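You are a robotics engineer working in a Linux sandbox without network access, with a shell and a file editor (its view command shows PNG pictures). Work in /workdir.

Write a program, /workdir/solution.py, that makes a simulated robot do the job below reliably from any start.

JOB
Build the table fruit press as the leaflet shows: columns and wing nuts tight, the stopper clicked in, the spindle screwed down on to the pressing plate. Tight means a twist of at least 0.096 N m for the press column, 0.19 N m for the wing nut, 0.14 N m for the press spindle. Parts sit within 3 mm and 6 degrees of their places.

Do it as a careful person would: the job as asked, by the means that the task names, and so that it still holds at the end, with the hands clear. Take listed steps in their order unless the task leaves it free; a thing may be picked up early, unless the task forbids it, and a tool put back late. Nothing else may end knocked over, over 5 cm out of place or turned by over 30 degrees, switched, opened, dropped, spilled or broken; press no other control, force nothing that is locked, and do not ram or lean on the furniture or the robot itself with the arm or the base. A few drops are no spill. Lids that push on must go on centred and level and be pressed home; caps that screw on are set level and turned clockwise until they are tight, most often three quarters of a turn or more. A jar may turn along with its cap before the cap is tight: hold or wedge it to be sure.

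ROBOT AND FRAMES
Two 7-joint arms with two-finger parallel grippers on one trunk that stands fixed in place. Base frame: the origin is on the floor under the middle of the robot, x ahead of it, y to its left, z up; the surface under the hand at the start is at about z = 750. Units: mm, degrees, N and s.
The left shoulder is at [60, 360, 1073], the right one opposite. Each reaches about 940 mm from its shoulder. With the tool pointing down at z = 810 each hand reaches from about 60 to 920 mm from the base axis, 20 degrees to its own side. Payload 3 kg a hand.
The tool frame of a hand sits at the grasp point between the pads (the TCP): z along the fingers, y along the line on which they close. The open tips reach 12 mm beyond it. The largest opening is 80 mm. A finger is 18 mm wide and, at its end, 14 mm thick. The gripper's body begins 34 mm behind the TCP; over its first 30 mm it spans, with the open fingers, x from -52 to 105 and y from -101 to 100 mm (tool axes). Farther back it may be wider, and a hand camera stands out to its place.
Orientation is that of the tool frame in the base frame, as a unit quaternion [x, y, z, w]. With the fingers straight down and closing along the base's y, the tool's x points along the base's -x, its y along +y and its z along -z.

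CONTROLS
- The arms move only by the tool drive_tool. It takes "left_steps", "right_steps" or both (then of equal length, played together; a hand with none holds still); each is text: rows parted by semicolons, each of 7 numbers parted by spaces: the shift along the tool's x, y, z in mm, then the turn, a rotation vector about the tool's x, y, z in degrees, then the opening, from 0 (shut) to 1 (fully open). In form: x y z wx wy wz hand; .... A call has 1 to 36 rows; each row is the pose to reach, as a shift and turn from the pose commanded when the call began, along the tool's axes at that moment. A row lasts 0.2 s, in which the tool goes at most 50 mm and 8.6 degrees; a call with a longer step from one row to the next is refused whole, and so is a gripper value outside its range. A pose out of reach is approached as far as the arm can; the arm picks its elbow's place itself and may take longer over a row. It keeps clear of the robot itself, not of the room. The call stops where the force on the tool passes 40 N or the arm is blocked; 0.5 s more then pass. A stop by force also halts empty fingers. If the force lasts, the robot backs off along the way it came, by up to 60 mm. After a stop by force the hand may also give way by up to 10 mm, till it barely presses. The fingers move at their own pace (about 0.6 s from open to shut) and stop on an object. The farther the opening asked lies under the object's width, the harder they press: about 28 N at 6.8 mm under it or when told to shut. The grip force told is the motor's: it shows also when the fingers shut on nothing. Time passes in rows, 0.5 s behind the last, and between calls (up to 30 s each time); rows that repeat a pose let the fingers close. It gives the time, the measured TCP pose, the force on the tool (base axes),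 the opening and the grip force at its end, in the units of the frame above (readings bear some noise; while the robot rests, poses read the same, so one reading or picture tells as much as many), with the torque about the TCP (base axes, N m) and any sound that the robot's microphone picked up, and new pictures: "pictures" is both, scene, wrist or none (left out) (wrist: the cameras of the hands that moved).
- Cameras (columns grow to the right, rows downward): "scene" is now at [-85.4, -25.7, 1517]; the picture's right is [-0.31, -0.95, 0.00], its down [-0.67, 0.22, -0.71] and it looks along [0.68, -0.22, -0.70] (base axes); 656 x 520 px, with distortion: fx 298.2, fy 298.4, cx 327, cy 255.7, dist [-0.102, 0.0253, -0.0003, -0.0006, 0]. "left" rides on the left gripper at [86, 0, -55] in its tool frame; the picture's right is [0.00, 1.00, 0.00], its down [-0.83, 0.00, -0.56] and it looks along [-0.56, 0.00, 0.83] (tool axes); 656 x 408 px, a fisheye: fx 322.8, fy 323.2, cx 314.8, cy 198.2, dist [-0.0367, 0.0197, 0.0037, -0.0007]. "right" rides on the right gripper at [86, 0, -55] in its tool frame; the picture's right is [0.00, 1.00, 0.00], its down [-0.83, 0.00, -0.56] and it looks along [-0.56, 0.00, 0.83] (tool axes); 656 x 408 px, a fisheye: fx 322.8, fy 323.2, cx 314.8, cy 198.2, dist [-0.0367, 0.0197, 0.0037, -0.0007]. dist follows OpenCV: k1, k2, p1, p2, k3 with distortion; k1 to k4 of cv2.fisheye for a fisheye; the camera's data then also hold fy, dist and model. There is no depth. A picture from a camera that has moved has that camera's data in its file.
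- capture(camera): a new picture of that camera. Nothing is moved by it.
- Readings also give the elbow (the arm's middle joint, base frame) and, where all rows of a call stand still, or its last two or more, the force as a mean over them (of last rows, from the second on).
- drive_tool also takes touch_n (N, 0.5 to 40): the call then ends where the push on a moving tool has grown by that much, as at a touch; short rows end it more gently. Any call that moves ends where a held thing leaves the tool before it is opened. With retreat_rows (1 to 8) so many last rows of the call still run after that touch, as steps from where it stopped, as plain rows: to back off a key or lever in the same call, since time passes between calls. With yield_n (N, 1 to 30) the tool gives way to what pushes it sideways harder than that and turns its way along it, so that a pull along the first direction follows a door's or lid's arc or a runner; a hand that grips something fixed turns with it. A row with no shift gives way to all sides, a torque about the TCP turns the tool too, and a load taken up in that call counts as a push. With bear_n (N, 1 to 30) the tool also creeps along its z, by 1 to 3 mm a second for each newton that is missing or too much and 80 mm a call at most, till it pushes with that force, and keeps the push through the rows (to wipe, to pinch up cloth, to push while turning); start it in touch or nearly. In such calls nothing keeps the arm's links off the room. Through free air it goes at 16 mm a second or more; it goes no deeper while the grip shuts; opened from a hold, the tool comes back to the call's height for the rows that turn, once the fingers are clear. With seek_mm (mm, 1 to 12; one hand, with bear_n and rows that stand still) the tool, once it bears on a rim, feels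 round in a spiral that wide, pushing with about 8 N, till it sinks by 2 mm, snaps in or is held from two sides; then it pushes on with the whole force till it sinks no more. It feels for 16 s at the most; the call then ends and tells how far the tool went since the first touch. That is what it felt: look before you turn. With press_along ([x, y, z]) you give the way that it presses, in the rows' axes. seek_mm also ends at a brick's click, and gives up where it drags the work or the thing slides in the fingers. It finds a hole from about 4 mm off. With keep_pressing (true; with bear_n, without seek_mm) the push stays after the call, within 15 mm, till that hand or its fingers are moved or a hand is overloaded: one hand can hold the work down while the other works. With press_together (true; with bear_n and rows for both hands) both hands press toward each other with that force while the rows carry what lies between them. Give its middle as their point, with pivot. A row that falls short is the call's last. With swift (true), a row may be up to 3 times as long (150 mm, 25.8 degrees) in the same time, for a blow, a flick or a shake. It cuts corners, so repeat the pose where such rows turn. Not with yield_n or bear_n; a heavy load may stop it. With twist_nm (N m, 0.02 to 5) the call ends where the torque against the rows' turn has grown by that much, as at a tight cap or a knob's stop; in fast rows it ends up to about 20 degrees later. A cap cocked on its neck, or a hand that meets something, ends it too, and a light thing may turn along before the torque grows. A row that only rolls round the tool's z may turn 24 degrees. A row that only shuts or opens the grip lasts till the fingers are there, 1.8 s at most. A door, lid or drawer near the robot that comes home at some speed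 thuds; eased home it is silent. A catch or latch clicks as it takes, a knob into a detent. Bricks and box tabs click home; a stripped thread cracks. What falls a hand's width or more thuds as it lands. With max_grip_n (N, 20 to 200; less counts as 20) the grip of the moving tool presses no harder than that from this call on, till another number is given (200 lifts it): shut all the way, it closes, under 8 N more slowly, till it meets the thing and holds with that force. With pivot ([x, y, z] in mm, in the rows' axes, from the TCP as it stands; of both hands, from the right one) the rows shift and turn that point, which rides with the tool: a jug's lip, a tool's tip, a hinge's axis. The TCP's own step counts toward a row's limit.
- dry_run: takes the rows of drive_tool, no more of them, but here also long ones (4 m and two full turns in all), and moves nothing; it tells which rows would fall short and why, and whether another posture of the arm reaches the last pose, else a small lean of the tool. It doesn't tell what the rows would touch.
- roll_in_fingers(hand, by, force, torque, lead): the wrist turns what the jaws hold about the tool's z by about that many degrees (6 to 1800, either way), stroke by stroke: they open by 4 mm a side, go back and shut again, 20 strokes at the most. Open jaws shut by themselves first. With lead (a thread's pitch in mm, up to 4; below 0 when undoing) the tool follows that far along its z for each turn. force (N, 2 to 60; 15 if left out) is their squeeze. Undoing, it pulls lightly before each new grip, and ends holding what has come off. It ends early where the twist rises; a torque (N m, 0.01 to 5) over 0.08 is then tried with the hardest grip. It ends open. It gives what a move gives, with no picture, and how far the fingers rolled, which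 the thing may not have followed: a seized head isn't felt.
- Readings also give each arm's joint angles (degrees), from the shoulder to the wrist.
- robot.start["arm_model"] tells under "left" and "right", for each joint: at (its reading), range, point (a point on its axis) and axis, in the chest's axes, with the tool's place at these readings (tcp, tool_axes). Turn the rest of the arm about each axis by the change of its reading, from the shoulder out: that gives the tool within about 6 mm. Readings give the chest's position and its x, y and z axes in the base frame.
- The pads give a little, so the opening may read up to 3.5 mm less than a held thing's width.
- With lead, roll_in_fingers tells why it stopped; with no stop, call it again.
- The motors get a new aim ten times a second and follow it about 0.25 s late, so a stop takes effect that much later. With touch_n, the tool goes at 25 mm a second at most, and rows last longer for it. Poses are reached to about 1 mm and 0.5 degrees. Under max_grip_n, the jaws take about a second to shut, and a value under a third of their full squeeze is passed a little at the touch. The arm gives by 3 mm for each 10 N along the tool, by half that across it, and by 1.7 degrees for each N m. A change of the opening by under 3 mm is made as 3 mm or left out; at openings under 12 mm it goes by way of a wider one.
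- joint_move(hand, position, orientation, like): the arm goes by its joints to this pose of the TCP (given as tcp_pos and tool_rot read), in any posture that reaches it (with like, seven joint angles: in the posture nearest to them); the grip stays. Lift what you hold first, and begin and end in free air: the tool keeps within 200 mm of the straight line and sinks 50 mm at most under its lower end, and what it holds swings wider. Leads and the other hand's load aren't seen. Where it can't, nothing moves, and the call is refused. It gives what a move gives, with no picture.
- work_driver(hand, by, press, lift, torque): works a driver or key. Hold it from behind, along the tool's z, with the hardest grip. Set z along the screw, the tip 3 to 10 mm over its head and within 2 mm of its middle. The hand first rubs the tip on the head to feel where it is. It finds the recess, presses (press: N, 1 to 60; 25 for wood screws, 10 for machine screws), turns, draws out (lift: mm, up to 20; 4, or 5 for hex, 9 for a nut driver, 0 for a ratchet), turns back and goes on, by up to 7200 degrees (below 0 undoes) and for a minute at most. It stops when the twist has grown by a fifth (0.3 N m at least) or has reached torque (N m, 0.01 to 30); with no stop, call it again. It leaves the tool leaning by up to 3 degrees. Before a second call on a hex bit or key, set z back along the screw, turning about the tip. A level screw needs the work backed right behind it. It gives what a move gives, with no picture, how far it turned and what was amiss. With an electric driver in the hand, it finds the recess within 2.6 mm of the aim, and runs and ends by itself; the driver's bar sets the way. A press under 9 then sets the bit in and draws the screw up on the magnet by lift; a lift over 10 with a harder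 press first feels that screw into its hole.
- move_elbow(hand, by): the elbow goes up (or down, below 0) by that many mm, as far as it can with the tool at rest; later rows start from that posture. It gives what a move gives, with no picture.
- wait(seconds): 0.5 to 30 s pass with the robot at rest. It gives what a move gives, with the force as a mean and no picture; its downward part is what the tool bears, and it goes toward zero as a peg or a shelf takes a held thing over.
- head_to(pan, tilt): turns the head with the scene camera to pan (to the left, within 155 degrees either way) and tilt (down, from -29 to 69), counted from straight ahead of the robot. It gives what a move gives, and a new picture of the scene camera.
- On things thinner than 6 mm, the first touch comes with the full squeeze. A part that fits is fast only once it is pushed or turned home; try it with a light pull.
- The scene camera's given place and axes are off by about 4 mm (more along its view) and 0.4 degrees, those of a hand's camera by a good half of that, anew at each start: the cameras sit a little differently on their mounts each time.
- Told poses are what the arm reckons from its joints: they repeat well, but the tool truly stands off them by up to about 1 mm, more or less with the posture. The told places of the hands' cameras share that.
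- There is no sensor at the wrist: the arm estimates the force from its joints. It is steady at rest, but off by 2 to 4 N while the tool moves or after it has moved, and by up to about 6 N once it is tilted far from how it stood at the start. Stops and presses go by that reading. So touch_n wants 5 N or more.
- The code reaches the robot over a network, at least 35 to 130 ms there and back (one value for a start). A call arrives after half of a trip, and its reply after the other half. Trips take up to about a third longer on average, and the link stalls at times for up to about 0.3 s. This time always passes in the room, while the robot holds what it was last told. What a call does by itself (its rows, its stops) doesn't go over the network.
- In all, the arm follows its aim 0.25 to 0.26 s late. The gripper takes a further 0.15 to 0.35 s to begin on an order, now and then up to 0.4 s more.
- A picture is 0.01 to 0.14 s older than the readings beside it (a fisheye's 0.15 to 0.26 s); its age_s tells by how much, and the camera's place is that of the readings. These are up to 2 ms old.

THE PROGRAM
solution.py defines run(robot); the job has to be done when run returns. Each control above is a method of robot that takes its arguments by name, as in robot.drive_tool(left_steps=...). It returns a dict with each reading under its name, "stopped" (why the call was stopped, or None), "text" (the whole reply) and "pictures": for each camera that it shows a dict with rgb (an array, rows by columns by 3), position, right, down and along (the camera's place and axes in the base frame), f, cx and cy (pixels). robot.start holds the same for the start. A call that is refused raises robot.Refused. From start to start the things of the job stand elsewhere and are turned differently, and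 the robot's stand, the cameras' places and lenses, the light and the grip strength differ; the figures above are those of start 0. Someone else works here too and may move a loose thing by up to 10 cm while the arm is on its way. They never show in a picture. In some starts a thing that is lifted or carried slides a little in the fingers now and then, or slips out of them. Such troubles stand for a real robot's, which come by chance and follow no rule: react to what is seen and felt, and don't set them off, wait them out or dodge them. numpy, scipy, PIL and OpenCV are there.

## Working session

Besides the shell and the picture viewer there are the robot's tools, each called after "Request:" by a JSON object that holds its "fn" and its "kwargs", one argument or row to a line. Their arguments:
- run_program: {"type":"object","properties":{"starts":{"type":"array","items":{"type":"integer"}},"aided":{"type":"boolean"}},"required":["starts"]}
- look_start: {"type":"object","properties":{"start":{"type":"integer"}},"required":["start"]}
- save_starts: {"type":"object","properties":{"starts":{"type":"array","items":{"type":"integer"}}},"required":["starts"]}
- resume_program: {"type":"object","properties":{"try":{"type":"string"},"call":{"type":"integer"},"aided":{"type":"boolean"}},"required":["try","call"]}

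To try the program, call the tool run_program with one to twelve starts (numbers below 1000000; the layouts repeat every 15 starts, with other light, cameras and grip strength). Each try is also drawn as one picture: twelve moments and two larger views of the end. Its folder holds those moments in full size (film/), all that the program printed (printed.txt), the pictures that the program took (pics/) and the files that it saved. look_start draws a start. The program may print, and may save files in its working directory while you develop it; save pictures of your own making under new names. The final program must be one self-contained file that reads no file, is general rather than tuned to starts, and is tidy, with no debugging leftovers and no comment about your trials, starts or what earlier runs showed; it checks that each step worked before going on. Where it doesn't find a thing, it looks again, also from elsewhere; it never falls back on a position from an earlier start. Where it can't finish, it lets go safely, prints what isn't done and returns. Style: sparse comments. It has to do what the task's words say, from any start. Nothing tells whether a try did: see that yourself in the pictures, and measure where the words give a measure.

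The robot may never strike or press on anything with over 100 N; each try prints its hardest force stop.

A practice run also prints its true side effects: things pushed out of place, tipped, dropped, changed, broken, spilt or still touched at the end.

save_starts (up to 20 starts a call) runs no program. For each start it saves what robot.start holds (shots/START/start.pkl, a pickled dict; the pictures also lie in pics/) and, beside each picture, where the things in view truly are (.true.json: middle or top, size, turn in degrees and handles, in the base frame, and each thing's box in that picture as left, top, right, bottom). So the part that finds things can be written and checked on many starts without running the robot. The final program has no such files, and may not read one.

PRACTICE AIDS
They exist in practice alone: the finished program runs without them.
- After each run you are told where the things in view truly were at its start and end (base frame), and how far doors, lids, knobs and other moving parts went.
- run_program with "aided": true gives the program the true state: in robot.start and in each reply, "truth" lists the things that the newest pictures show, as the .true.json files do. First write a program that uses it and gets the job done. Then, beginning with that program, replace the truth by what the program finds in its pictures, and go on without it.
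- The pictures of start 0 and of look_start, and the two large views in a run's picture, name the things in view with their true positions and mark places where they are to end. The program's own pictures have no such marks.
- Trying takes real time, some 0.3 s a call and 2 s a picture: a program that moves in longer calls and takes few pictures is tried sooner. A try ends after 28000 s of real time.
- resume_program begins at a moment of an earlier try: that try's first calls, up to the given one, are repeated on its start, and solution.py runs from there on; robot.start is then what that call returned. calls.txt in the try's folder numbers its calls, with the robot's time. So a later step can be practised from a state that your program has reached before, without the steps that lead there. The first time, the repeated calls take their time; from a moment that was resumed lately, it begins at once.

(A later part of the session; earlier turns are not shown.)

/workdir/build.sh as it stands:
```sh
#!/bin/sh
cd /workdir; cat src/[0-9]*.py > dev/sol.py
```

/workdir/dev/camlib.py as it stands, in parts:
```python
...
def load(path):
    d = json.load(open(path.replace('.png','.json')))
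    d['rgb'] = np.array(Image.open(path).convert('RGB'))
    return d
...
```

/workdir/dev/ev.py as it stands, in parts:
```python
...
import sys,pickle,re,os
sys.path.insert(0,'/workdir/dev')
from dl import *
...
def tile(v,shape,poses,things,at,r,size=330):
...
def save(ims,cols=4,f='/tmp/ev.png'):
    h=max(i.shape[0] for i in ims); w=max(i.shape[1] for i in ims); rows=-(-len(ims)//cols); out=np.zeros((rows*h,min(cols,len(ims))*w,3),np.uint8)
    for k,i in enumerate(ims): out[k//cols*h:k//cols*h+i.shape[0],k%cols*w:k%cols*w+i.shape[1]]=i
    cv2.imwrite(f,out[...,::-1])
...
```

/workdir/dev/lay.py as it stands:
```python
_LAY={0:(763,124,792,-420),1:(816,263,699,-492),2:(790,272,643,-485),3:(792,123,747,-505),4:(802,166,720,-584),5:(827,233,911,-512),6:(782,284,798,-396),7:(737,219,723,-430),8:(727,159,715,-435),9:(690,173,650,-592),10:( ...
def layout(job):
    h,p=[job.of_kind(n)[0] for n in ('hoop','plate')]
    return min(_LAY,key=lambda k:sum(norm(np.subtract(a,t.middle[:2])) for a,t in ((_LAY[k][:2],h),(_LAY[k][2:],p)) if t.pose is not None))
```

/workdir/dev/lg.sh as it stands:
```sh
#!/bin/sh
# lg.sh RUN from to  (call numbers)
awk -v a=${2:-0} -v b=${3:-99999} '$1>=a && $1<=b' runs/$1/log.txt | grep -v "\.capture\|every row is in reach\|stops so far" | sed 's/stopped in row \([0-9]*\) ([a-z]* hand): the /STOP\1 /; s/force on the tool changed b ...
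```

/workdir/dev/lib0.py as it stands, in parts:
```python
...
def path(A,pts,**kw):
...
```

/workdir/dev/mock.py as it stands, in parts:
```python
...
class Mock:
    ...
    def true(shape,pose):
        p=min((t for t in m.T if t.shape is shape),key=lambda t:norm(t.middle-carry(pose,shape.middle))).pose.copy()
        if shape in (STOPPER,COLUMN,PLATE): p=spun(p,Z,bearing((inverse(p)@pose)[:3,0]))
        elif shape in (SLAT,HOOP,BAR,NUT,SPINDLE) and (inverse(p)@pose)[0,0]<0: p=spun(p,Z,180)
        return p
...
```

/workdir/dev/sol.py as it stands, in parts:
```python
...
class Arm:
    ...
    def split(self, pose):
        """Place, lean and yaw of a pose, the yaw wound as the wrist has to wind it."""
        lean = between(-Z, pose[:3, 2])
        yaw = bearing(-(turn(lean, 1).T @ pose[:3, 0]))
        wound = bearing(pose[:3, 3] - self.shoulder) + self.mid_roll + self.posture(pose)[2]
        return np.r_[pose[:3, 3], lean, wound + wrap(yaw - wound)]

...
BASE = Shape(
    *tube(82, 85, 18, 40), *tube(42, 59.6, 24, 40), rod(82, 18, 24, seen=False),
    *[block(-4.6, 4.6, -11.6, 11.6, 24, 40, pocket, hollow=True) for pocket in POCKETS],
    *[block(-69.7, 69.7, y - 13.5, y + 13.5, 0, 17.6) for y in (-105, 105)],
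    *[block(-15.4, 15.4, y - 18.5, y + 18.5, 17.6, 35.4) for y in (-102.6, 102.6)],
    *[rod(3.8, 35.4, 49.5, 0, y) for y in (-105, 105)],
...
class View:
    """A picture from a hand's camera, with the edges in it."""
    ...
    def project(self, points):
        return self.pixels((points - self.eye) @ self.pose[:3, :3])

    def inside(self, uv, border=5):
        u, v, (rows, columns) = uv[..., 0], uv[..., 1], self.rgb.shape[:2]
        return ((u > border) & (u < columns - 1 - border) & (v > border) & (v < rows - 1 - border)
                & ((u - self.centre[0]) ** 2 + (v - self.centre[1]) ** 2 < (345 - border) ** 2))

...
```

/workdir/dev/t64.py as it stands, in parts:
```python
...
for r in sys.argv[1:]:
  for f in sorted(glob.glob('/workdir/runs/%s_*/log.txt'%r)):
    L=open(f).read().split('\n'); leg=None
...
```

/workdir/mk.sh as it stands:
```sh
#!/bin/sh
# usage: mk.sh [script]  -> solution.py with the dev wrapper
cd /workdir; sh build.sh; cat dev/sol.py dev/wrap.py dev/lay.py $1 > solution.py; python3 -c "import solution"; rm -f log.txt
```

Request:
{"fn": "resume_program", "kwargs": {
  "try": "033_start405",
  "call": 662
}}

```text
start 405: the program ran to its end; ended at 1018 s after 53 calls; force stops 0; side effects: none; picture: runs/034_start405/film.png
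truly, at the start (base frame, mm): basket slat middle [552.0, 162.0, 808.0], turned 0.0 degrees; basket slat middle [552.0, 116.0, 808.0], turned 0.0 degrees; basket slat middle [552.0, 70.0, 808.0], turned 0.0 degrees; basket slat middle [552.0, 24.0, 808.0], turned 0.0 degrees; basket slat middle [552.0, -22.0, 808.0], turned 0.0 degrees; basket slat middle [608.0, 162.0, 808.0], turned 0.0 degrees; basket slat middle [608.0, 116.0, 808.0], turned 0.0 degrees; basket slat middle [608.0, 70.0, 808.0], turned 0.0 degrees; basket slat middle [608.0, 24.0, 808.0], turned 0.0 degrees; basket slat middle [608.0, -22.0, 808.0], turned 0.0 degrees; basket hoop middle [763.0, 124.0, 771.0], turned -133.0 degrees; pressing plate middle [792.0, -420.0, 811.0], turned -8.0 degrees; cross bar middle [780.0, -210.0, 783.0], turned -90.0 degrees; drain stopper middle [513.0, -365.0, 770.0], turned -148.0 degrees; press column middle [615.0, -400.0, 825.0], turned -90.0 degrees; press column middle [680.0, -400.0, 825.0], turned -90.0 degrees
truly, at the end (base frame, mm): basket slat middle [580.0, -209.0, 828.0], turned 0.0 degrees; basket slat middle [670.0, -180.0, 828.0], turned 36.0 degrees; basket slat middle [614.0, -257.0, 828.0], turned 72.0 degrees; basket slat middle [645.0, -257.0, 828.0], turned -72.0 degrees; basket slat middle [645.0, -162.0, 828.0], turned -108.0 degrees; basket slat middle [589.0, -180.0, 828.0], turned -36.0 degrees; basket slat middle [679.0, -210.0, 828.0], turned 0.0 degrees; basket slat middle [589.0, -239.0, 828.0], turned -144.0 degrees; basket slat middle [670.0, -239.0, 828.0], turned -36.0 degrees; basket slat middle [614.0, -162.0, 828.0], turned -72.0 degrees; basket hoop middle [630.0, -210.0, 864.0], turned -90.0 degrees; pressing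 plate middle [629.0, -209.0, 835.0], turned 7.0 degrees; cross bar middle [629.0, -210.0, 907.0], turned -90.0 degrees; drain stopper middle [558.0, -210.0, 799.0], turned 15.0 degrees; press column middle [629.0, -315.0, 862.0], turned -90.0 degrees; press column middle [630.0, -105.0, 862.0], turned -75.0 degrees
1014 True
```

```bash
cd /workdir; sh mk.sh; rm -rf src_run035; cp -r src src_run035
```

```text
(no output)
```

Request:
{"fn": "run_program", "kwargs": {
  "starts": [510,513,514,515,517,518,520,521,522,523,525,530]
}}

```text
start 510: the program ran to its end; ended at 1094 s after 745 calls; force stops 0; side effects: none; picture: runs/035_start510/film.png
truly, at the start (base frame, mm): basket slat middle [552.0, 162.0, 808.0], turned 0.0 degrees; basket slat middle [552.0, 116.0, 808.0], turned 0.0 degrees; basket slat middle [552.0, 70.0, 808.0], turned 0.0 degrees; basket slat middle [552.0, 24.0, 808.0], turned 0.0 degrees; basket slat middle [552.0, -22.0, 808.0], turned 0.0 degrees; basket slat middle [608.0, 162.0, 808.0], turned 0.0 degrees; basket slat middle [608.0, 116.0, 808.0], turned 0.0 degrees; basket slat middle [608.0, 70.0, 808.0], turned 0.0 degrees; basket slat middle [608.0, 24.0, 808.0], turned 0.0 degrees; basket slat middle [608.0, -22.0, 808.0], turned 0.0 degrees; basket hoop middle [763.0, 124.0, 771.0], turned -133.0 degrees; pressing plate middle [792.0, -420.0, 811.0], turned -8.0 degrees; cross bar middle [780.0, -210.0, 783.0], turned -90.0 degrees; drain stopper middle [513.0, -365.0, 770.0], turned -148.0 degrees; press column middle [615.0, -400.0, 825.0], turned -90.0 degrees; press column middle [680.0, -400.0, 825.0], turned -90.0 degrees
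truly, at the end (base frame, mm): basket slat middle [588.0, -181.0, 828.0], turned -36.0 degrees; basket slat middle [669.0, -181.0, 828.0], turned 36.0 degrees; basket slat middle [588.0, -240.0, 828.0], turned 36.0 degrees; basket slat middle [669.0, -240.0, 828.0], turned -36.0 degrees; basket slat middle [644.0, -258.0, 828.0], turned 108.0 degrees; basket slat middle [579.0, -210.0, 828.0], turned 0.0 degrees; basket slat middle [679.0, -210.0, 828.0], turned 0.0 degrees; basket slat middle [613.0, -258.0, 828.0], turned 72.0 degrees; basket slat middle [614.0, -163.0, 828.0], turned -72.0 degrees; basket slat middle [644.0, -163.0, 828.0], turned -108.0 degrees; basket hoop middle [630.0, -211.0, 864.0], turned -90.0 degrees; pressing plate middle [629.0, -210.0, 835.0], turned 16.0 degrees; cross bar middle [629.0, -211.0, 907.0], turned -90.0 degrees; drain stopper middle [558.0, -210.0, 799.0], turned 16.0 degrees; press column middle [629.0, -315.0, 862.0], turned -87.0 degrees; press column middle [629.0, -105.0, 862.0], turned -75.0 degrees
598 plate: it left the fingers
1094 The press is built.

start 513: the program ran to its end; ended at 1130 s after 741 calls; force stops 1, the hardest at 40 N; side effects: none; picture: runs/035_start513/film.png
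truly, at the start (base frame, mm): basket slat middle [552.0, 212.0, 808.0], turned 0.0 degrees; basket slat middle [552.0, 166.0, 808.0], turned 0.0 degrees; basket slat middle [552.0, 120.0, 808.0], turned 0.0 degrees; basket slat middle [552.0, 74.0, 808.0], turned 0.0 degrees; basket slat middle [552.0, 28.0, 808.0], turned 0.0 degrees; basket slat middle [608.0, 212.0, 808.0], turned 0.0 degrees; basket slat middle [608.0, 166.0, 808.0], turned 0.0 degrees; basket slat middle [608.0, 120.0, 808.0], turned 0.0 degrees; basket slat middle [608.0, 74.0, 808.0], turned 0.0 degrees; basket slat middle [608.0, 28.0, 808.0], turned 0.0 degrees; basket hoop middle [792.0, 123.0, 771.0], turned 2.0 degrees; pressing plate middle [747.0, -505.0, 811.0], turned -152.0 degrees; cross bar middle [780.0, -160.0, 783.0], turned -90.0 degrees; drain stopper middle [806.0, -318.0, 770.0], turned 50.0 degrees; press column middle [615.0, -350.0, 825.0], turned -90.0 degrees; press column middle [680.0, -350.0, 825.0], turned -90.0 degrees
truly, at the end (base frame, mm): basket slat middle [590.0, -190.0, 828.0], turned 36.0 degrees; basket slat middle [590.0, -132.0, 828.0], turned -36.0 degrees; basket slat middle [614.0, -208.0, 828.0], turned 72.0 degrees; basket slat middle [646.0, -209.0, 828.0], turned -73.0 degrees; basket slat middle [645.0, -113.0, 828.0], turned -108.0 degrees; basket slat middle [580.0, -161.0, 828.0], turned 0.0 degrees; basket slat middle [680.0, -161.0, 828.0], turned 0.0 degrees; basket slat middle [670.0, -132.0, 828.0], turned 36.0 degrees; basket slat middle [670.0, -190.0, 828.0], turned -36.0 degrees; basket slat middle [615.0, -114.0, 828.0], turned 108.0 degrees; basket hoop middle [631.0, -161.0, 864.0], turned 91.0 degrees; pressing plate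 middle [631.0, -162.0, 835.0], turned -121.0 degrees; cross bar middle [631.0, -162.0, 907.0], turned -90.0 degrees; drain stopper middle [559.0, -161.0, 799.0], turned -17.0 degrees; press column middle [630.0, -56.0, 862.0], turned -53.0 degrees; press column middle [630.0, -266.0, 862.0], turned -74.0 degrees
1130 The press is built.

start 514: the program ran to its end; ended at 1157 s after 760 calls; force stops 0; side effects: none; picture: runs/035_start514/film.png
truly, at the start (base frame, mm): basket slat middle [552.0, 162.0, 808.0], turned 0.0 degrees; basket slat middle [552.0, 116.0, 808.0], turned 0.0 degrees; basket slat middle [552.0, 70.0, 808.0], turned 0.0 degrees; basket slat middle [552.0, 24.0, 808.0], turned 0.0 degrees; basket slat middle [552.0, -22.0, 808.0], turned 0.0 degrees; basket slat middle [608.0, 162.0, 808.0], turned 0.0 degrees; basket slat middle [608.0, 116.0, 808.0], turned 0.0 degrees; basket slat middle [608.0, 70.0, 808.0], turned 0.0 degrees; basket slat middle [608.0, 24.0, 808.0], turned 0.0 degrees; basket slat middle [608.0, -22.0, 808.0], turned 0.0 degrees; basket hoop middle [802.0, 165.0, 769.0], turned -39.0 degrees; pressing plate middle [720.0, -584.0, 811.0], turned 60.0 degrees; cross bar middle [780.0, -210.0, 783.0], turned -90.0 degrees; drain stopper middle [512.0, -139.0, 770.0], turned -137.0 degrees; press column middle [615.0, -400.0, 825.0], turned -90.0 degrees; press column middle [680.0, -400.0, 825.0], turned -90.0 degrees
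truly, at the end (base frame, mm): basket slat middle [579.0, -210.0, 828.0], turned 0.0 degrees; basket slat middle [670.0, -181.0, 828.0], turned 36.0 degrees; basket slat middle [589.0, -239.0, 828.0], turned -144.0 degrees; basket slat middle [645.0, -257.0, 828.0], turned -72.0 degrees; basket slat middle [645.0, -162.0, 828.0], turned -108.0 degrees; basket slat middle [589.0, -181.0, 828.0], turned -36.0 degrees; basket slat middle [679.0, -210.0, 828.0], turned 0.0 degrees; basket slat middle [614.0, -257.0, 828.0], turned 72.0 degrees; basket slat middle [670.0, -239.0, 828.0], turned -36.0 degrees; basket slat middle [614.0, -162.0, 828.0], turned 108.0 degrees; basket hoop middle [629.0, -210.0, 864.0], turned -90.0 degrees; pressing plate middle [628.0, -210.0, 835.0], turned 90.0 degrees; cross bar middle [629.0, -210.0, 907.0], turned -90.0 degrees; drain stopper middle [558.0, -210.0, 799.0], turned -177.0 degrees; press column middle [630.0, -315.0, 862.0], turned -90.0 degrees; press column middle [629.0, -105.0, 862.0], turned -75.0 degrees
1157 The press is built.

start 515: the program ran to its end; ended at 1296 s after 828 calls; force stops 0; side effects: none; picture: runs/035_start515/film.png
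truly, at the start (base frame, mm): basket slat middle [652.0, 212.0, 808.0], turned 0.0 degrees; basket slat middle [652.0, 166.0, 808.0], turned 0.0 degrees; basket slat middle [652.0, 120.0, 808.0], turned 0.0 degrees; basket slat middle [652.0, 74.0, 808.0], turned 0.0 degrees; basket slat middle [652.0, 28.0, 808.0], turned 0.0 degrees; basket slat middle [708.0, 212.0, 808.0], turned 0.0 degrees; basket slat middle [708.0, 166.0, 808.0], turned 0.0 degrees; basket slat middle [708.0, 120.0, 808.0], turned 0.0 degrees; basket slat middle [708.0, 74.0, 808.0], turned 0.0 degrees; basket slat middle [708.0, 28.0, 808.0], turned 0.0 degrees; basket hoop middle [827.0, 233.0, 771.0], turned 142.0 degrees; pressing plate middle [911.0, -512.0, 811.0], turned -164.0 degrees; cross bar middle [880.0, -160.0, 783.0], turned -90.0 degrees; drain stopper middle [750.0, -530.0, 770.0], turned -110.0 degrees; press column middle [715.0, -350.0, 825.0], turned -90.0 degrees; press column middle [780.0, -350.0, 825.0], turned -90.0 degrees
truly, at the end (base frame, mm): basket slat middle [716.0, -112.0, 828.0], turned 108.0 degrees; basket slat middle [691.0, -131.0, 828.0], turned -36.0 degrees; basket slat middle [772.0, -131.0, 828.0], turned 36.0 degrees; basket slat middle [747.0, -113.0, 828.0], turned -108.0 degrees; basket slat middle [772.0, -190.0, 828.0], turned -36.0 degrees; basket slat middle [682.0, -160.0, 828.0], turned 0.0 degrees; basket slat middle [691.0, -190.0, 828.0], turned 36.0 degrees; basket slat middle [782.0, -160.0, 828.0], turned 0.0 degrees; basket slat middle [747.0, -208.0, 828.0], turned -72.0 degrees; basket slat middle [716.0, -208.0, 828.0], turned 72.0 degrees; basket hoop middle [732.0, -161.0, 864.0], turned 90.0 degrees; pressing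 plate middle [733.0, -159.0, 835.0], turned 102.0 degrees; cross bar middle [732.0, -161.0, 907.0], turned -91.0 degrees; drain stopper middle [661.0, -160.0, 799.0], turned 100.0 degrees; press column middle [732.0, -55.0, 862.0], turned -52.0 degrees; press column middle [732.0, -265.0, 862.0], turned -75.0 degrees
183 stopper: it left the fingers
478 slat: it left the fingers
568 slat: it left the fingers
1296 The press is built.

start 517: the program ran to its end; ended at 1161 s after 731 calls; force stops 0; side effects: none; picture: runs/035_start517/film.png
truly, at the start (base frame, mm): basket slat middle [552.0, 312.0, 808.0], turned 0.0 degrees; basket slat middle [552.0, 266.0, 808.0], turned 0.0 degrees; basket slat middle [552.0, 220.0, 808.0], turned 0.0 degrees; basket slat middle [552.0, 174.0, 808.0], turned 0.0 degrees; basket slat middle [552.0, 128.0, 808.0], turned 0.0 degrees; basket slat middle [608.0, 312.0, 808.0], turned 0.0 degrees; basket slat middle [608.0, 266.0, 808.0], turned 0.0 degrees; basket slat middle [608.0, 220.0, 808.0], turned 0.0 degrees; basket slat middle [608.0, 174.0, 808.0], turned 0.0 degrees; basket slat middle [608.0, 128.0, 808.0], turned 0.0 degrees; basket hoop middle [737.0, 219.0, 771.0], turned -44.0 degrees; pressing plate middle [723.0, -430.0, 811.0], turned -177.0 degrees; cross bar middle [780.0, -60.0, 783.0], turned -90.0 degrees; drain stopper middle [722.0, -283.0, 770.0], turned -7.0 degrees; press column middle [615.0, -250.0, 825.0], turned -90.0 degrees; press column middle [680.0, -250.0, 825.0], turned -90.0 degrees
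truly, at the end (base frame, mm): basket slat middle [681.0, -60.0, 828.0], turned 0.0 degrees; basket slat middle [672.0, -90.0, 828.0], turned -36.0 degrees; basket slat middle [616.0, -13.0, 828.0], turned 108.0 degrees; basket slat middle [672.0, -31.0, 828.0], turned 36.0 degrees; basket slat middle [647.0, -13.0, 828.0], turned -108.0 degrees; basket slat middle [582.0, -60.0, 828.0], turned 0.0 degrees; basket slat middle [591.0, -90.0, 828.0], turned 36.0 degrees; basket slat middle [616.0, -108.0, 828.0], turned -108.0 degrees; basket slat middle [591.0, -31.0, 828.0], turned 145.0 degrees; basket slat middle [647.0, -108.0, 828.0], turned -72.0 degrees; basket hoop middle [633.0, -60.0, 864.0], turned 90.0 degrees; pressing plate middle [632.0, -62.0, 835.0], turned -155.0 degrees; cross bar middle [631.0, -60.0, 907.0], turned -90.0 degrees; drain stopper middle [561.0, -60.0, 799.0], turned 165.0 degrees; press column middle [632.0, -165.0, 862.0], turned -75.0 degrees; press column middle [632.0, 45.0, 862.0], turned -74.0 degrees
1160 The press is built.

start 518: the program ran to its end; ended at 1013 s after 698 calls; force stops 0; side effects: none; picture: runs/035_start518/film.png
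truly, at the start (base frame, mm): basket slat middle [552.0, 262.0, 808.0], turned 0.0 degrees; basket slat middle [552.0, 216.0, 808.0], turned 0.0 degrees; basket slat middle [552.0, 170.0, 808.0], turned 0.0 degrees; basket slat middle [552.0, 124.0, 808.0], turned 0.0 degrees; basket slat middle [552.0, 78.0, 808.0], turned 0.0 degrees; basket slat middle [608.0, 262.0, 808.0], turned 0.0 degrees; basket slat middle [608.0, 216.0, 808.0], turned 0.0 degrees; basket slat middle [608.0, 170.0, 808.0], turned 0.0 degrees; basket slat middle [608.0, 124.0, 808.0], turned 0.0 degrees; basket slat middle [608.0, 78.0, 808.0], turned 0.0 degrees; basket hoop middle [727.0, 159.0, 771.0], turned -173.0 degrees; pressing plate middle [715.0, -435.0, 811.0], turned -90.0 degrees; cross bar middle [780.0, -110.0, 783.0], turned -90.0 degrees; drain stopper middle [722.0, -273.0, 770.0], turned 26.0 degrees; press column middle [615.0, -300.0, 825.0], turned -90.0 degrees; press column middle [680.0, -300.0, 825.0], turned -90.0 degrees
truly, at the end (base frame, mm): basket slat middle [679.0, -110.0, 828.0], turned 0.0 degrees; basket slat middle [613.0, -157.0, 828.0], turned -108.0 degrees; basket slat middle [669.0, -140.0, 828.0], turned -36.0 degrees; basket slat middle [644.0, -62.0, 828.0], turned -108.0 degrees; basket slat middle [644.0, -157.0, 828.0], turned -72.0 degrees; basket slat middle [579.0, -110.0, 828.0], turned 0.0 degrees; basket slat middle [589.0, -139.0, 828.0], turned 36.0 degrees; basket slat middle [589.0, -81.0, 828.0], turned 144.0 degrees; basket slat middle [614.0, -62.0, 828.0], turned -72.0 degrees; basket slat middle [670.0, -80.0, 828.0], turned -144.0 degrees; basket hoop middle [629.0, -110.0, 864.0], turned 90.0 degrees; pressing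 plate middle [629.0, -109.0, 835.0], turned -63.0 degrees; cross bar middle [629.0, -110.0, 907.0], turned -90.0 degrees; drain stopper middle [558.0, -110.0, 799.0], turned -16.0 degrees; press column middle [629.0, -215.0, 862.0], turned -75.0 degrees; press column middle [629.0, -5.0, 862.0], turned -75.0 degrees
1013 The press is built.

start 520: the program ran to its end; ended at 1167 s after 739 calls; force stops 0; side effects: none; picture: runs/035_start520/film.png
truly, at the start (base frame, mm): basket slat middle [552.0, 312.0, 808.0], turned 0.0 degrees; basket slat middle [552.0, 266.0, 808.0], turned 0.0 degrees; basket slat middle [552.0, 220.0, 808.0], turned 0.0 degrees; basket slat middle [552.0, 174.0, 808.0], turned 0.0 degrees; basket slat middle [552.0, 128.0, 808.0], turned 0.0 degrees; basket slat middle [608.0, 312.0, 808.0], turned 0.0 degrees; basket slat middle [608.0, 266.0, 808.0], turned 0.0 degrees; basket slat middle [608.0, 220.0, 808.0], turned 0.0 degrees; basket slat middle [608.0, 174.0, 808.0], turned 0.0 degrees; basket slat middle [608.0, 128.0, 808.0], turned 0.0 degrees; basket hoop middle [756.0, 310.0, 771.0], turned 47.0 degrees; pressing plate middle [777.0, -326.0, 811.0], turned 8.0 degrees; cross bar middle [780.0, -60.0, 783.0], turned -90.0 degrees; drain stopper middle [473.0, -429.0, 758.0], turned -162.0 degrees; press column middle [615.0, -250.0, 825.0], turned -90.0 degrees; press column middle [680.0, -250.0, 825.0], turned -90.0 degrees
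truly, at the end (base frame, mm): basket slat middle [680.0, -60.0, 828.0], turned 0.0 degrees; basket slat middle [671.0, -89.0, 828.0], turned -36.0 degrees; basket slat middle [646.0, -12.0, 828.0], turned 72.0 degrees; basket slat middle [615.0, -107.0, 828.0], turned -108.0 degrees; basket slat middle [671.0, -30.0, 828.0], turned 36.0 degrees; basket slat middle [580.0, -60.0, 828.0], turned 0.0 degrees; basket slat middle [590.0, -89.0, 828.0], turned 36.0 degrees; basket slat middle [590.0, -30.0, 828.0], turned 144.0 degrees; basket slat middle [615.0, -12.0, 828.0], turned -72.0 degrees; basket slat middle [646.0, -107.0, 828.0], turned -72.0 degrees; basket hoop middle [631.0, -59.0, 864.0], turned 90.0 degrees; pressing plate middle [632.0, -60.0, 835.0], turned 20.0 degrees; cross bar middle [631.0, -60.0, 907.0], turned -90.0 degrees; drain stopper middle [560.0, -59.0, 799.0], turned 80.0 degrees; press column middle [630.0, -165.0, 862.0], turned -75.0 degrees; press column middle [631.0, 45.0, 862.0], turned -75.0 degrees
1167 The press is built.

start 521: the program ran to its end; ended at 1110 s after 723 calls; force stops 0; side effects: none; picture: runs/035_start521/film.png
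truly, at the start (base frame, mm): basket slat middle [552.0, 262.0, 808.0], turned 0.0 degrees; basket slat middle [552.0, 216.0, 808.0], turned 0.0 degrees; basket slat middle [552.0, 170.0, 808.0], turned 0.0 degrees; basket slat middle [552.0, 124.0, 808.0], turned 0.0 degrees; basket slat middle [552.0, 78.0, 808.0], turned 0.0 degrees; basket slat middle [608.0, 262.0, 808.0], turned 0.0 degrees; basket slat middle [608.0, 216.0, 808.0], turned 0.0 degrees; basket slat middle [608.0, 170.0, 808.0], turned 0.0 degrees; basket slat middle [608.0, 124.0, 808.0], turned 0.0 degrees; basket slat middle [608.0, 78.0, 808.0], turned 0.0 degrees; basket hoop middle [825.0, 237.0, 771.0], turned -124.0 degrees; pressing plate middle [723.0, -419.0, 811.0], turned -151.0 degrees; cross bar middle [780.0, -110.0, 783.0], turned -90.0 degrees; drain stopper middle [587.0, -544.0, 758.0], turned -58.0 degrees; press column middle [615.0, -300.0, 825.0], turned -90.0 degrees; press column middle [680.0, -300.0, 825.0], turned -90.0 degrees
truly, at the end (base frame, mm): basket slat middle [588.0, -139.0, 828.0], turned 35.0 degrees; basket slat middle [588.0, -81.0, 828.0], turned 144.0 degrees; basket slat middle [669.0, -81.0, 828.0], turned 36.0 degrees; basket slat middle [644.0, -157.0, 828.0], turned -72.0 degrees; basket slat middle [613.0, -157.0, 828.0], turned 72.0 degrees; basket slat middle [579.0, -110.0, 828.0], turned 0.0 degrees; basket slat middle [679.0, -110.0, 828.0], turned 0.0 degrees; basket slat middle [644.0, -62.0, 828.0], turned 72.0 degrees; basket slat middle [669.0, -139.0, 828.0], turned -36.0 degrees; basket slat middle [613.0, -63.0, 828.0], turned 109.0 degrees; basket hoop middle [630.0, -110.0, 864.0], turned -90.0 degrees; pressing plate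 middle [629.0, -110.0, 835.0], turned -125.0 degrees; cross bar middle [629.0, -110.0, 907.0], turned -90.0 degrees; drain stopper middle [558.0, -110.0, 799.0], turned 15.0 degrees; press column middle [629.0, -215.0, 862.0], turned -75.0 degrees; press column middle [629.0, -5.0, 862.0], turned -75.0 degrees
1109 The press is built.

start 522: the program ran to its end; ended at 1013 s after 687 calls; force stops 0; side effects: none; picture: runs/035_start522/film.png
truly, at the start (base frame, mm): basket slat middle [552.0, 312.0, 808.0], turned 0.0 degrees; basket slat middle [552.0, 266.0, 808.0], turned 0.0 degrees; basket slat middle [552.0, 220.0, 808.0], turned 0.0 degrees; basket slat middle [552.0, 174.0, 808.0], turned 0.0 degrees; basket slat middle [552.0, 128.0, 808.0], turned 0.0 degrees; basket slat middle [608.0, 312.0, 808.0], turned 0.0 degrees; basket slat middle [608.0, 266.0, 808.0], turned 0.0 degrees; basket slat middle [608.0, 220.0, 808.0], turned 0.0 degrees; basket slat middle [608.0, 174.0, 808.0], turned 0.0 degrees; basket slat middle [608.0, 128.0, 808.0], turned 0.0 degrees; basket hoop middle [752.0, 245.0, 771.0], turned 78.0 degrees; pressing plate middle [793.0, -280.0, 811.0], turned -74.0 degrees; cross bar middle [780.0, -60.0, 783.0], turned -90.0 degrees; drain stopper middle [825.0, -50.0, 767.0], turned 14.0 degrees; press column middle [615.0, -250.0, 825.0], turned -90.0 degrees; press column middle [680.0, -250.0, 825.0], turned -90.0 degrees
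truly, at the end (base frame, mm): basket slat middle [681.0, -59.0, 828.0], turned 0.0 degrees; basket slat middle [591.0, -30.0, 828.0], turned 144.0 degrees; basket slat middle [591.0, -89.0, 828.0], turned 36.0 degrees; basket slat middle [672.0, -30.0, 828.0], turned 36.0 degrees; basket slat middle [616.0, -107.0, 828.0], turned -108.0 degrees; basket slat middle [581.0, -59.0, 828.0], turned 0.0 degrees; basket slat middle [672.0, -88.0, 828.0], turned -36.0 degrees; basket slat middle [647.0, -12.0, 828.0], turned 72.0 degrees; basket slat middle [647.0, -107.0, 828.0], turned 108.0 degrees; basket slat middle [616.0, -12.0, 828.0], turned 108.0 degrees; basket hoop middle [632.0, -60.0, 864.0], turned 90.0 degrees; pressing plate middle [633.0, -59.0, 835.0], turned -72.0 degrees; cross bar middle [632.0, -60.0, 907.0], turned -90.0 degrees; drain stopper middle [560.0, -59.0, 799.0], turned -45.0 degrees; press column middle [631.0, -164.0, 862.0], turned -75.0 degrees; press column middle [631.0, 46.0, 862.0], turned -76.0 degrees
870 spindle: it left the fingers
1013 The press is built.

start 523: the program ran to its end; ended at 1178 s after 762 calls; force stops 0; side effects: none; picture: runs/035_start523/film.png
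truly, at the start (base frame, mm): basket slat middle [602.0, 362.0, 808.0], turned 0.0 degrees; basket slat middle [602.0, 316.0, 808.0], turned 0.0 degrees; basket slat middle [602.0, 270.0, 808.0], turned 0.0 degrees; basket slat middle [602.0, 224.0, 808.0], turned 0.0 degrees; basket slat middle [602.0, 178.0, 808.0], turned 0.0 degrees; basket slat middle [658.0, 362.0, 808.0], turned 0.0 degrees; basket slat middle [658.0, 316.0, 808.0], turned 0.0 degrees; basket slat middle [658.0, 270.0, 808.0], turned 0.0 degrees; basket slat middle [658.0, 224.0, 808.0], turned 0.0 degrees; basket slat middle [658.0, 178.0, 808.0], turned 0.0 degrees; basket hoop middle [838.0, 385.0, 768.0], turned -88.0 degrees; pressing plate middle [658.0, -410.0, 811.0], turned 10.0 degrees; cross bar middle [830.0, -10.0, 783.0], turned -90.0 degrees; drain stopper middle [516.0, 66.0, 758.0], turned 159.0 degrees; press column middle [665.0, -200.0, 825.0], turned -90.0 degrees; press column middle [730.0, -200.0, 825.0], turned -90.0 degrees
truly, at the end (base frame, mm): basket slat middle [731.0, -10.0, 828.0], turned 0.0 degrees; basket slat middle [640.0, -39.0, 828.0], turned 36.0 degrees; basket slat middle [696.0, 38.0, 828.0], turned 72.0 degrees; basket slat middle [665.0, -57.0, 828.0], turned -108.0 degrees; basket slat middle [721.0, 19.0, 828.0], turned 36.0 degrees; basket slat middle [631.0, -10.0, 828.0], turned 0.0 degrees; basket slat middle [721.0, -39.0, 828.0], turned -36.0 degrees; basket slat middle [640.0, 19.0, 828.0], turned 144.0 degrees; basket slat middle [665.0, 37.0, 828.0], turned -72.0 degrees; basket slat middle [696.0, -57.0, 828.0], turned -72.0 degrees; basket hoop middle [682.0, -11.0, 864.0], turned -91.0 degrees; pressing plate middle [682.0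, -11.0, 835.0], turned 23.0 degrees; cross bar middle [681.0, -10.0, 907.0], turned -91.0 degrees; drain stopper middle [610.0, -10.0, 799.0], turned -127.0 degrees; press column middle [681.0, -115.0, 862.0], turned -75.0 degrees; press column middle [681.0, 95.0, 862.0], turned -75.0 degrees
506 hoop: it left the fingers
561 plate: it left the fingers
1018 spindle: it left the fingers
1177 The press is built.

start 525: the program ran to its end; ended at 1085 s after 724 calls; force stops 0; side effects: none; picture: runs/035_start525/film.png
truly, at the start (base frame, mm): basket slat middle [552.0, 162.0, 808.0], turned 0.0 degrees; basket slat middle [552.0, 116.0, 808.0], turned 0.0 degrees; basket slat middle [552.0, 70.0, 808.0], turned 0.0 degrees; basket slat middle [552.0, 24.0, 808.0], turned 0.0 degrees; basket slat middle [552.0, -22.0, 808.0], turned 0.0 degrees; basket slat middle [608.0, 162.0, 808.0], turned 0.0 degrees; basket slat middle [608.0, 116.0, 808.0], turned 0.0 degrees; basket slat middle [608.0, 70.0, 808.0], turned 0.0 degrees; basket slat middle [608.0, 24.0, 808.0], turned 0.0 degrees; basket slat middle [608.0, -22.0, 808.0], turned 0.0 degrees; basket hoop middle [763.0, 124.0, 771.0], turned -133.0 degrees; pressing plate middle [792.0, -420.0, 811.0], turned -8.0 degrees; cross bar middle [780.0, -210.0, 783.0], turned -90.0 degrees; drain stopper middle [513.0, -365.0, 770.0], turned -148.0 degrees; press column middle [615.0, -400.0, 825.0], turned -90.0 degrees; press column middle [680.0, -400.0, 825.0], turned -90.0 degrees
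truly, at the end (base frame, mm): basket slat middle [580.0, -211.0, 828.0], turned 0.0 degrees; basket slat middle [670.0, -182.0, 828.0], turned 36.0 degrees; basket slat middle [589.0, -241.0, 828.0], turned -144.0 degrees; basket slat middle [645.0, -164.0, 828.0], turned -108.0 degrees; basket slat middle [645.0, -258.0, 828.0], turned -72.0 degrees; basket slat middle [589.0, -182.0, 828.0], turned -36.0 degrees; basket slat middle [679.0, -211.0, 828.0], turned 0.0 degrees; basket slat middle [614.0, -259.0, 828.0], turned 72.0 degrees; basket slat middle [670.0, -240.0, 828.0], turned -36.0 degrees; basket slat middle [614.0, -164.0, 828.0], turned 108.0 degrees; basket hoop middle [630.0, -211.0, 864.0], turned -90.0 degrees; pressing plate middle [630.0, -211.0, 835.0], turned 7.0 degrees; cross bar middle [630.0, -210.0, 907.0], turned -90.0 degrees; drain stopper middle [559.0, -211.0, 799.0], turned 16.0 degrees; press column middle [630.0, -316.0, 862.0], turned -82.0 degrees; press column middle [629.0, -106.0, 862.0], turned -74.0 degrees
759 nut: it left the fingers
1084 The press is built.

start 530: the program ran to its end; ended at 1273 s after 765 calls; force stops 0; side effects: none; picture: runs/035_start530/film.png
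truly, at the start (base frame, mm): basket slat middle [652.0, 212.0, 808.0], turned 0.0 degrees; basket slat middle [652.0, 166.0, 808.0], turned 0.0 degrees; basket slat middle [652.0, 120.0, 808.0], turned 0.0 degrees; basket slat middle [652.0, 74.0, 808.0], turned 0.0 degrees; basket slat middle [652.0, 28.0, 808.0], turned 0.0 degrees; basket slat middle [708.0, 212.0, 808.0], turned 0.0 degrees; basket slat middle [708.0, 166.0, 808.0], turned 0.0 degrees; basket slat middle [708.0, 120.0, 808.0], turned 0.0 degrees; basket slat middle [708.0, 74.0, 808.0], turned 0.0 degrees; basket slat middle [708.0, 28.0, 808.0], turned 0.0 degrees; basket hoop middle [827.0, 233.0, 771.0], turned 142.0 degrees; pressing plate middle [911.0, -512.0, 811.0], turned -164.0 degrees; cross bar middle [880.0, -160.0, 783.0], turned -90.0 degrees; drain stopper middle [751.0, -529.0, 770.0], turned -110.0 degrees; press column middle [715.0, -350.0, 825.0], turned -90.0 degrees; press column middle [780.0, -350.0, 825.0], turned -90.0 degrees
truly, at the end (base frame, mm): basket slat middle [713.0, -112.0, 828.0], turned 108.0 degrees; basket slat middle [779.0, -160.0, 828.0], turned 0.0 degrees; basket slat middle [769.0, -131.0, 828.0], turned 36.0 degrees; basket slat middle [713.0, -208.0, 828.0], turned 72.0 degrees; basket slat middle [744.0, -112.0, 828.0], turned -108.0 degrees; basket slat middle [679.0, -160.0, 828.0], turned 0.0 degrees; basket slat middle [689.0, -189.0, 828.0], turned 36.0 degrees; basket slat middle [688.0, -130.0, 828.0], turned -36.0 degrees; basket slat middle [744.0, -207.0, 828.0], turned -72.0 degrees; basket slat middle [769.0, -189.0, 828.0], turned -36.0 degrees; basket hoop middle [728.0, -160.0, 864.0], turned 91.0 degrees; pressing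 plate middle [728.0, -160.0, 835.0], turned 94.0 degrees; cross bar middle [729.0, -160.0, 907.0], turned -90.0 degrees; drain stopper middle [658.0, -160.0, 799.0], turned 135.0 degrees; press column middle [729.0, -55.0, 862.0], turned -60.0 degrees; press column middle [729.0, -265.0, 862.0], turned -75.0 degrees
1273 The press is built.
```

```bash
cd /workdir; ls runs/035_start510 runs/035_start510/film; ls runs/035_start510/pics | tail -6; for d in runs/035_*; do echo -n "${d#runs/} "; grep "EV.* inspect \(NUT\|SPINDLE\|STOPPER\)" $d/log.txt | tail -4 | sed 's/\[ */[/; s/  */ /g' | awk '{printf "%s %s z%s %s | ", $5,$6,$9,$10}'; echo; done; grep -h "passed its limit" runs/035_*/log.txt | cut -c1-150
```

```text
runs/035_start510:
calls.txt
events.pkl
film
film.png
log.txt
pics
printed.txt
solution.py

runs/035_start510/film:
00_0s.png
01_37s.png
02_103s.png
03_132s.png
04_184s.png
05_259s.png
06_363s.png
07_501s.png
08_689s.png
09_807s.png
10_945s.png
11_1094s.png
791_right.json
791_right.png
794_right.json
794_right.png
797_right.json
797_right.png
035_start510 STOPPER 0.20 z779.4] t1.0 | NUT 0.13 z912.3] t1.1 | NUT 0.15 z911.6] t0.7 | SPINDLE 0.31 z885. ] | 
035_start513 STOPPER 0.22 z778.5] t0.8 | NUT 0.26 z910.9] t1.0 | NUT 0.18 z911. ] | SPINDLE 0.31 z884.4] t0.9 | 
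035_start514 STOPPER 0.24 z778.6] t1.3 | NUT 0.16 z910.6] t0.7 | NUT 0.25 z910.6] t1.2 | SPINDLE 0.30 z883.9] t0.6 | 
035_start515 STOPPER 0.21 z777.8] t1.2 | NUT 0.24 z911.4] t1.4 | NUT 0.25 z910.7] t1.7 | SPINDLE 0.35 z884.2] t0.2 | 
035_start517 STOPPER 0.14 z778.9] t0.8 | NUT 0.23 z911.2] t1.0 | NUT 0.23 z911.4] t1.3 | SPINDLE 0.33 z884.1] t0.6 | 
035_start518 STOPPER 0.16 z779.7] t0.0 | NUT 0.18 z912.7] t1.4 | NUT 0.22 z911.1] t1.4 | SPINDLE 0.29 z883.5] t0.9 | 
035_start520 STOPPER 0.18 z779.7] t0.7 | NUT 0.25 z911.4] t0.8 | NUT 0.20 z912.1] t0.8 | SPINDLE 0.39 z884.6] t0.4 | 
035_start521 STOPPER 0.19 z778.5] t1.5 | NUT 0.19 z911. ] | NUT 0.21 z911.7] t0.5 | SPINDLE 0.36 z884.4] t0.2 | 
035_start522 STOPPER 0.20 z778.2] t1.6 | NUT 0.18 z910.8] t0.9 | NUT 0.13 z910.8] t0.5 | SPINDLE 0.26 z883.3] t0.5 | 
035_start523 STOPPER 0.17 z779.2] t0.7 | NUT 0.27 z911.6] t1.2 | NUT 0.30 z911.4] t0.6 | SPINDLE 0.43 z884.2] t0.4 | 
035_start525 STOPPER 0.22 z778.4] t1.0 | NUT 0.22 z911.2] t0.5 | NUT 0.24 z910.6] t1.0 | SPINDLE 0.39 z883.7] t0.3 | 
035_start530 STOPPER 0.21 z777.2] t1.2 | NUT 0.25 z912.2] t0.4 | NUT 0.21 z911.6] t1.0 | SPINDLE 0.37 z884.4] t0.3 | 
 116  157.2   .r click_in/bear n4 [ 560.8 -160.6  830.4] L0 Y15 g9.9 F [ 0.  0. -0.] T-0.24 q [32, 22, -9, 129, 7, 28, 1] stopped in row 2 (right hand
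```

```bash
cd /workdir/dev; cat > t65.py <<'E'
"""t65.py RUN : the press in the last hand picture of each try; and the worst true offsets"""
import sys,glob,os,json
sys.path.insert(0,'/workdir/dev')
from ev import *
ims=[]
for d in sorted(glob.glob('/workdir/runs/%s_*'%sys.argv[1])):
    fs=sorted(glob.glob(d+'/pics/*t.png'),key=lambda f:int(os.path.basename(f).split('_')[0]))[-4:]
    k=int(d.split('start')[1])%15
    st=json.load(open(glob.glob('/workdir/shots/%d/pics/*scene.true.json'%k)[0])); st=st if isinstance(st,list) else next(v for v in st.values() if isinstance(v,list))
    bar=next(t for t in st if 'bar' in t['name']); c=np.array(bar.get('centre',bar.get('middle')),float)-[150,0,0]; c[2]=900
    vs=[View(camlib.load(f)) for f in fs]
    ends=lambda v:min(v.inside(v.project(c+[0,s*125,25]),0) for s in(-1,1))
    v=max(vs,key=lambda v:(ends(v),abs(v.eye-c)[0]))
    im=tile(v,BASE,[],[],c,150,400); cv2.putText(im,d[-3:],(5,20),0,.7,(0,255,0),2); ims.append(im)
save(ims,4)
E
python3 t65.py 035; W=200 sh lg.sh 035_start513 104 120 2>/dev/null || (cd ..; W=200 sh dev/lg.sh 035_start513 104 120)
```

```text
(no output)
```

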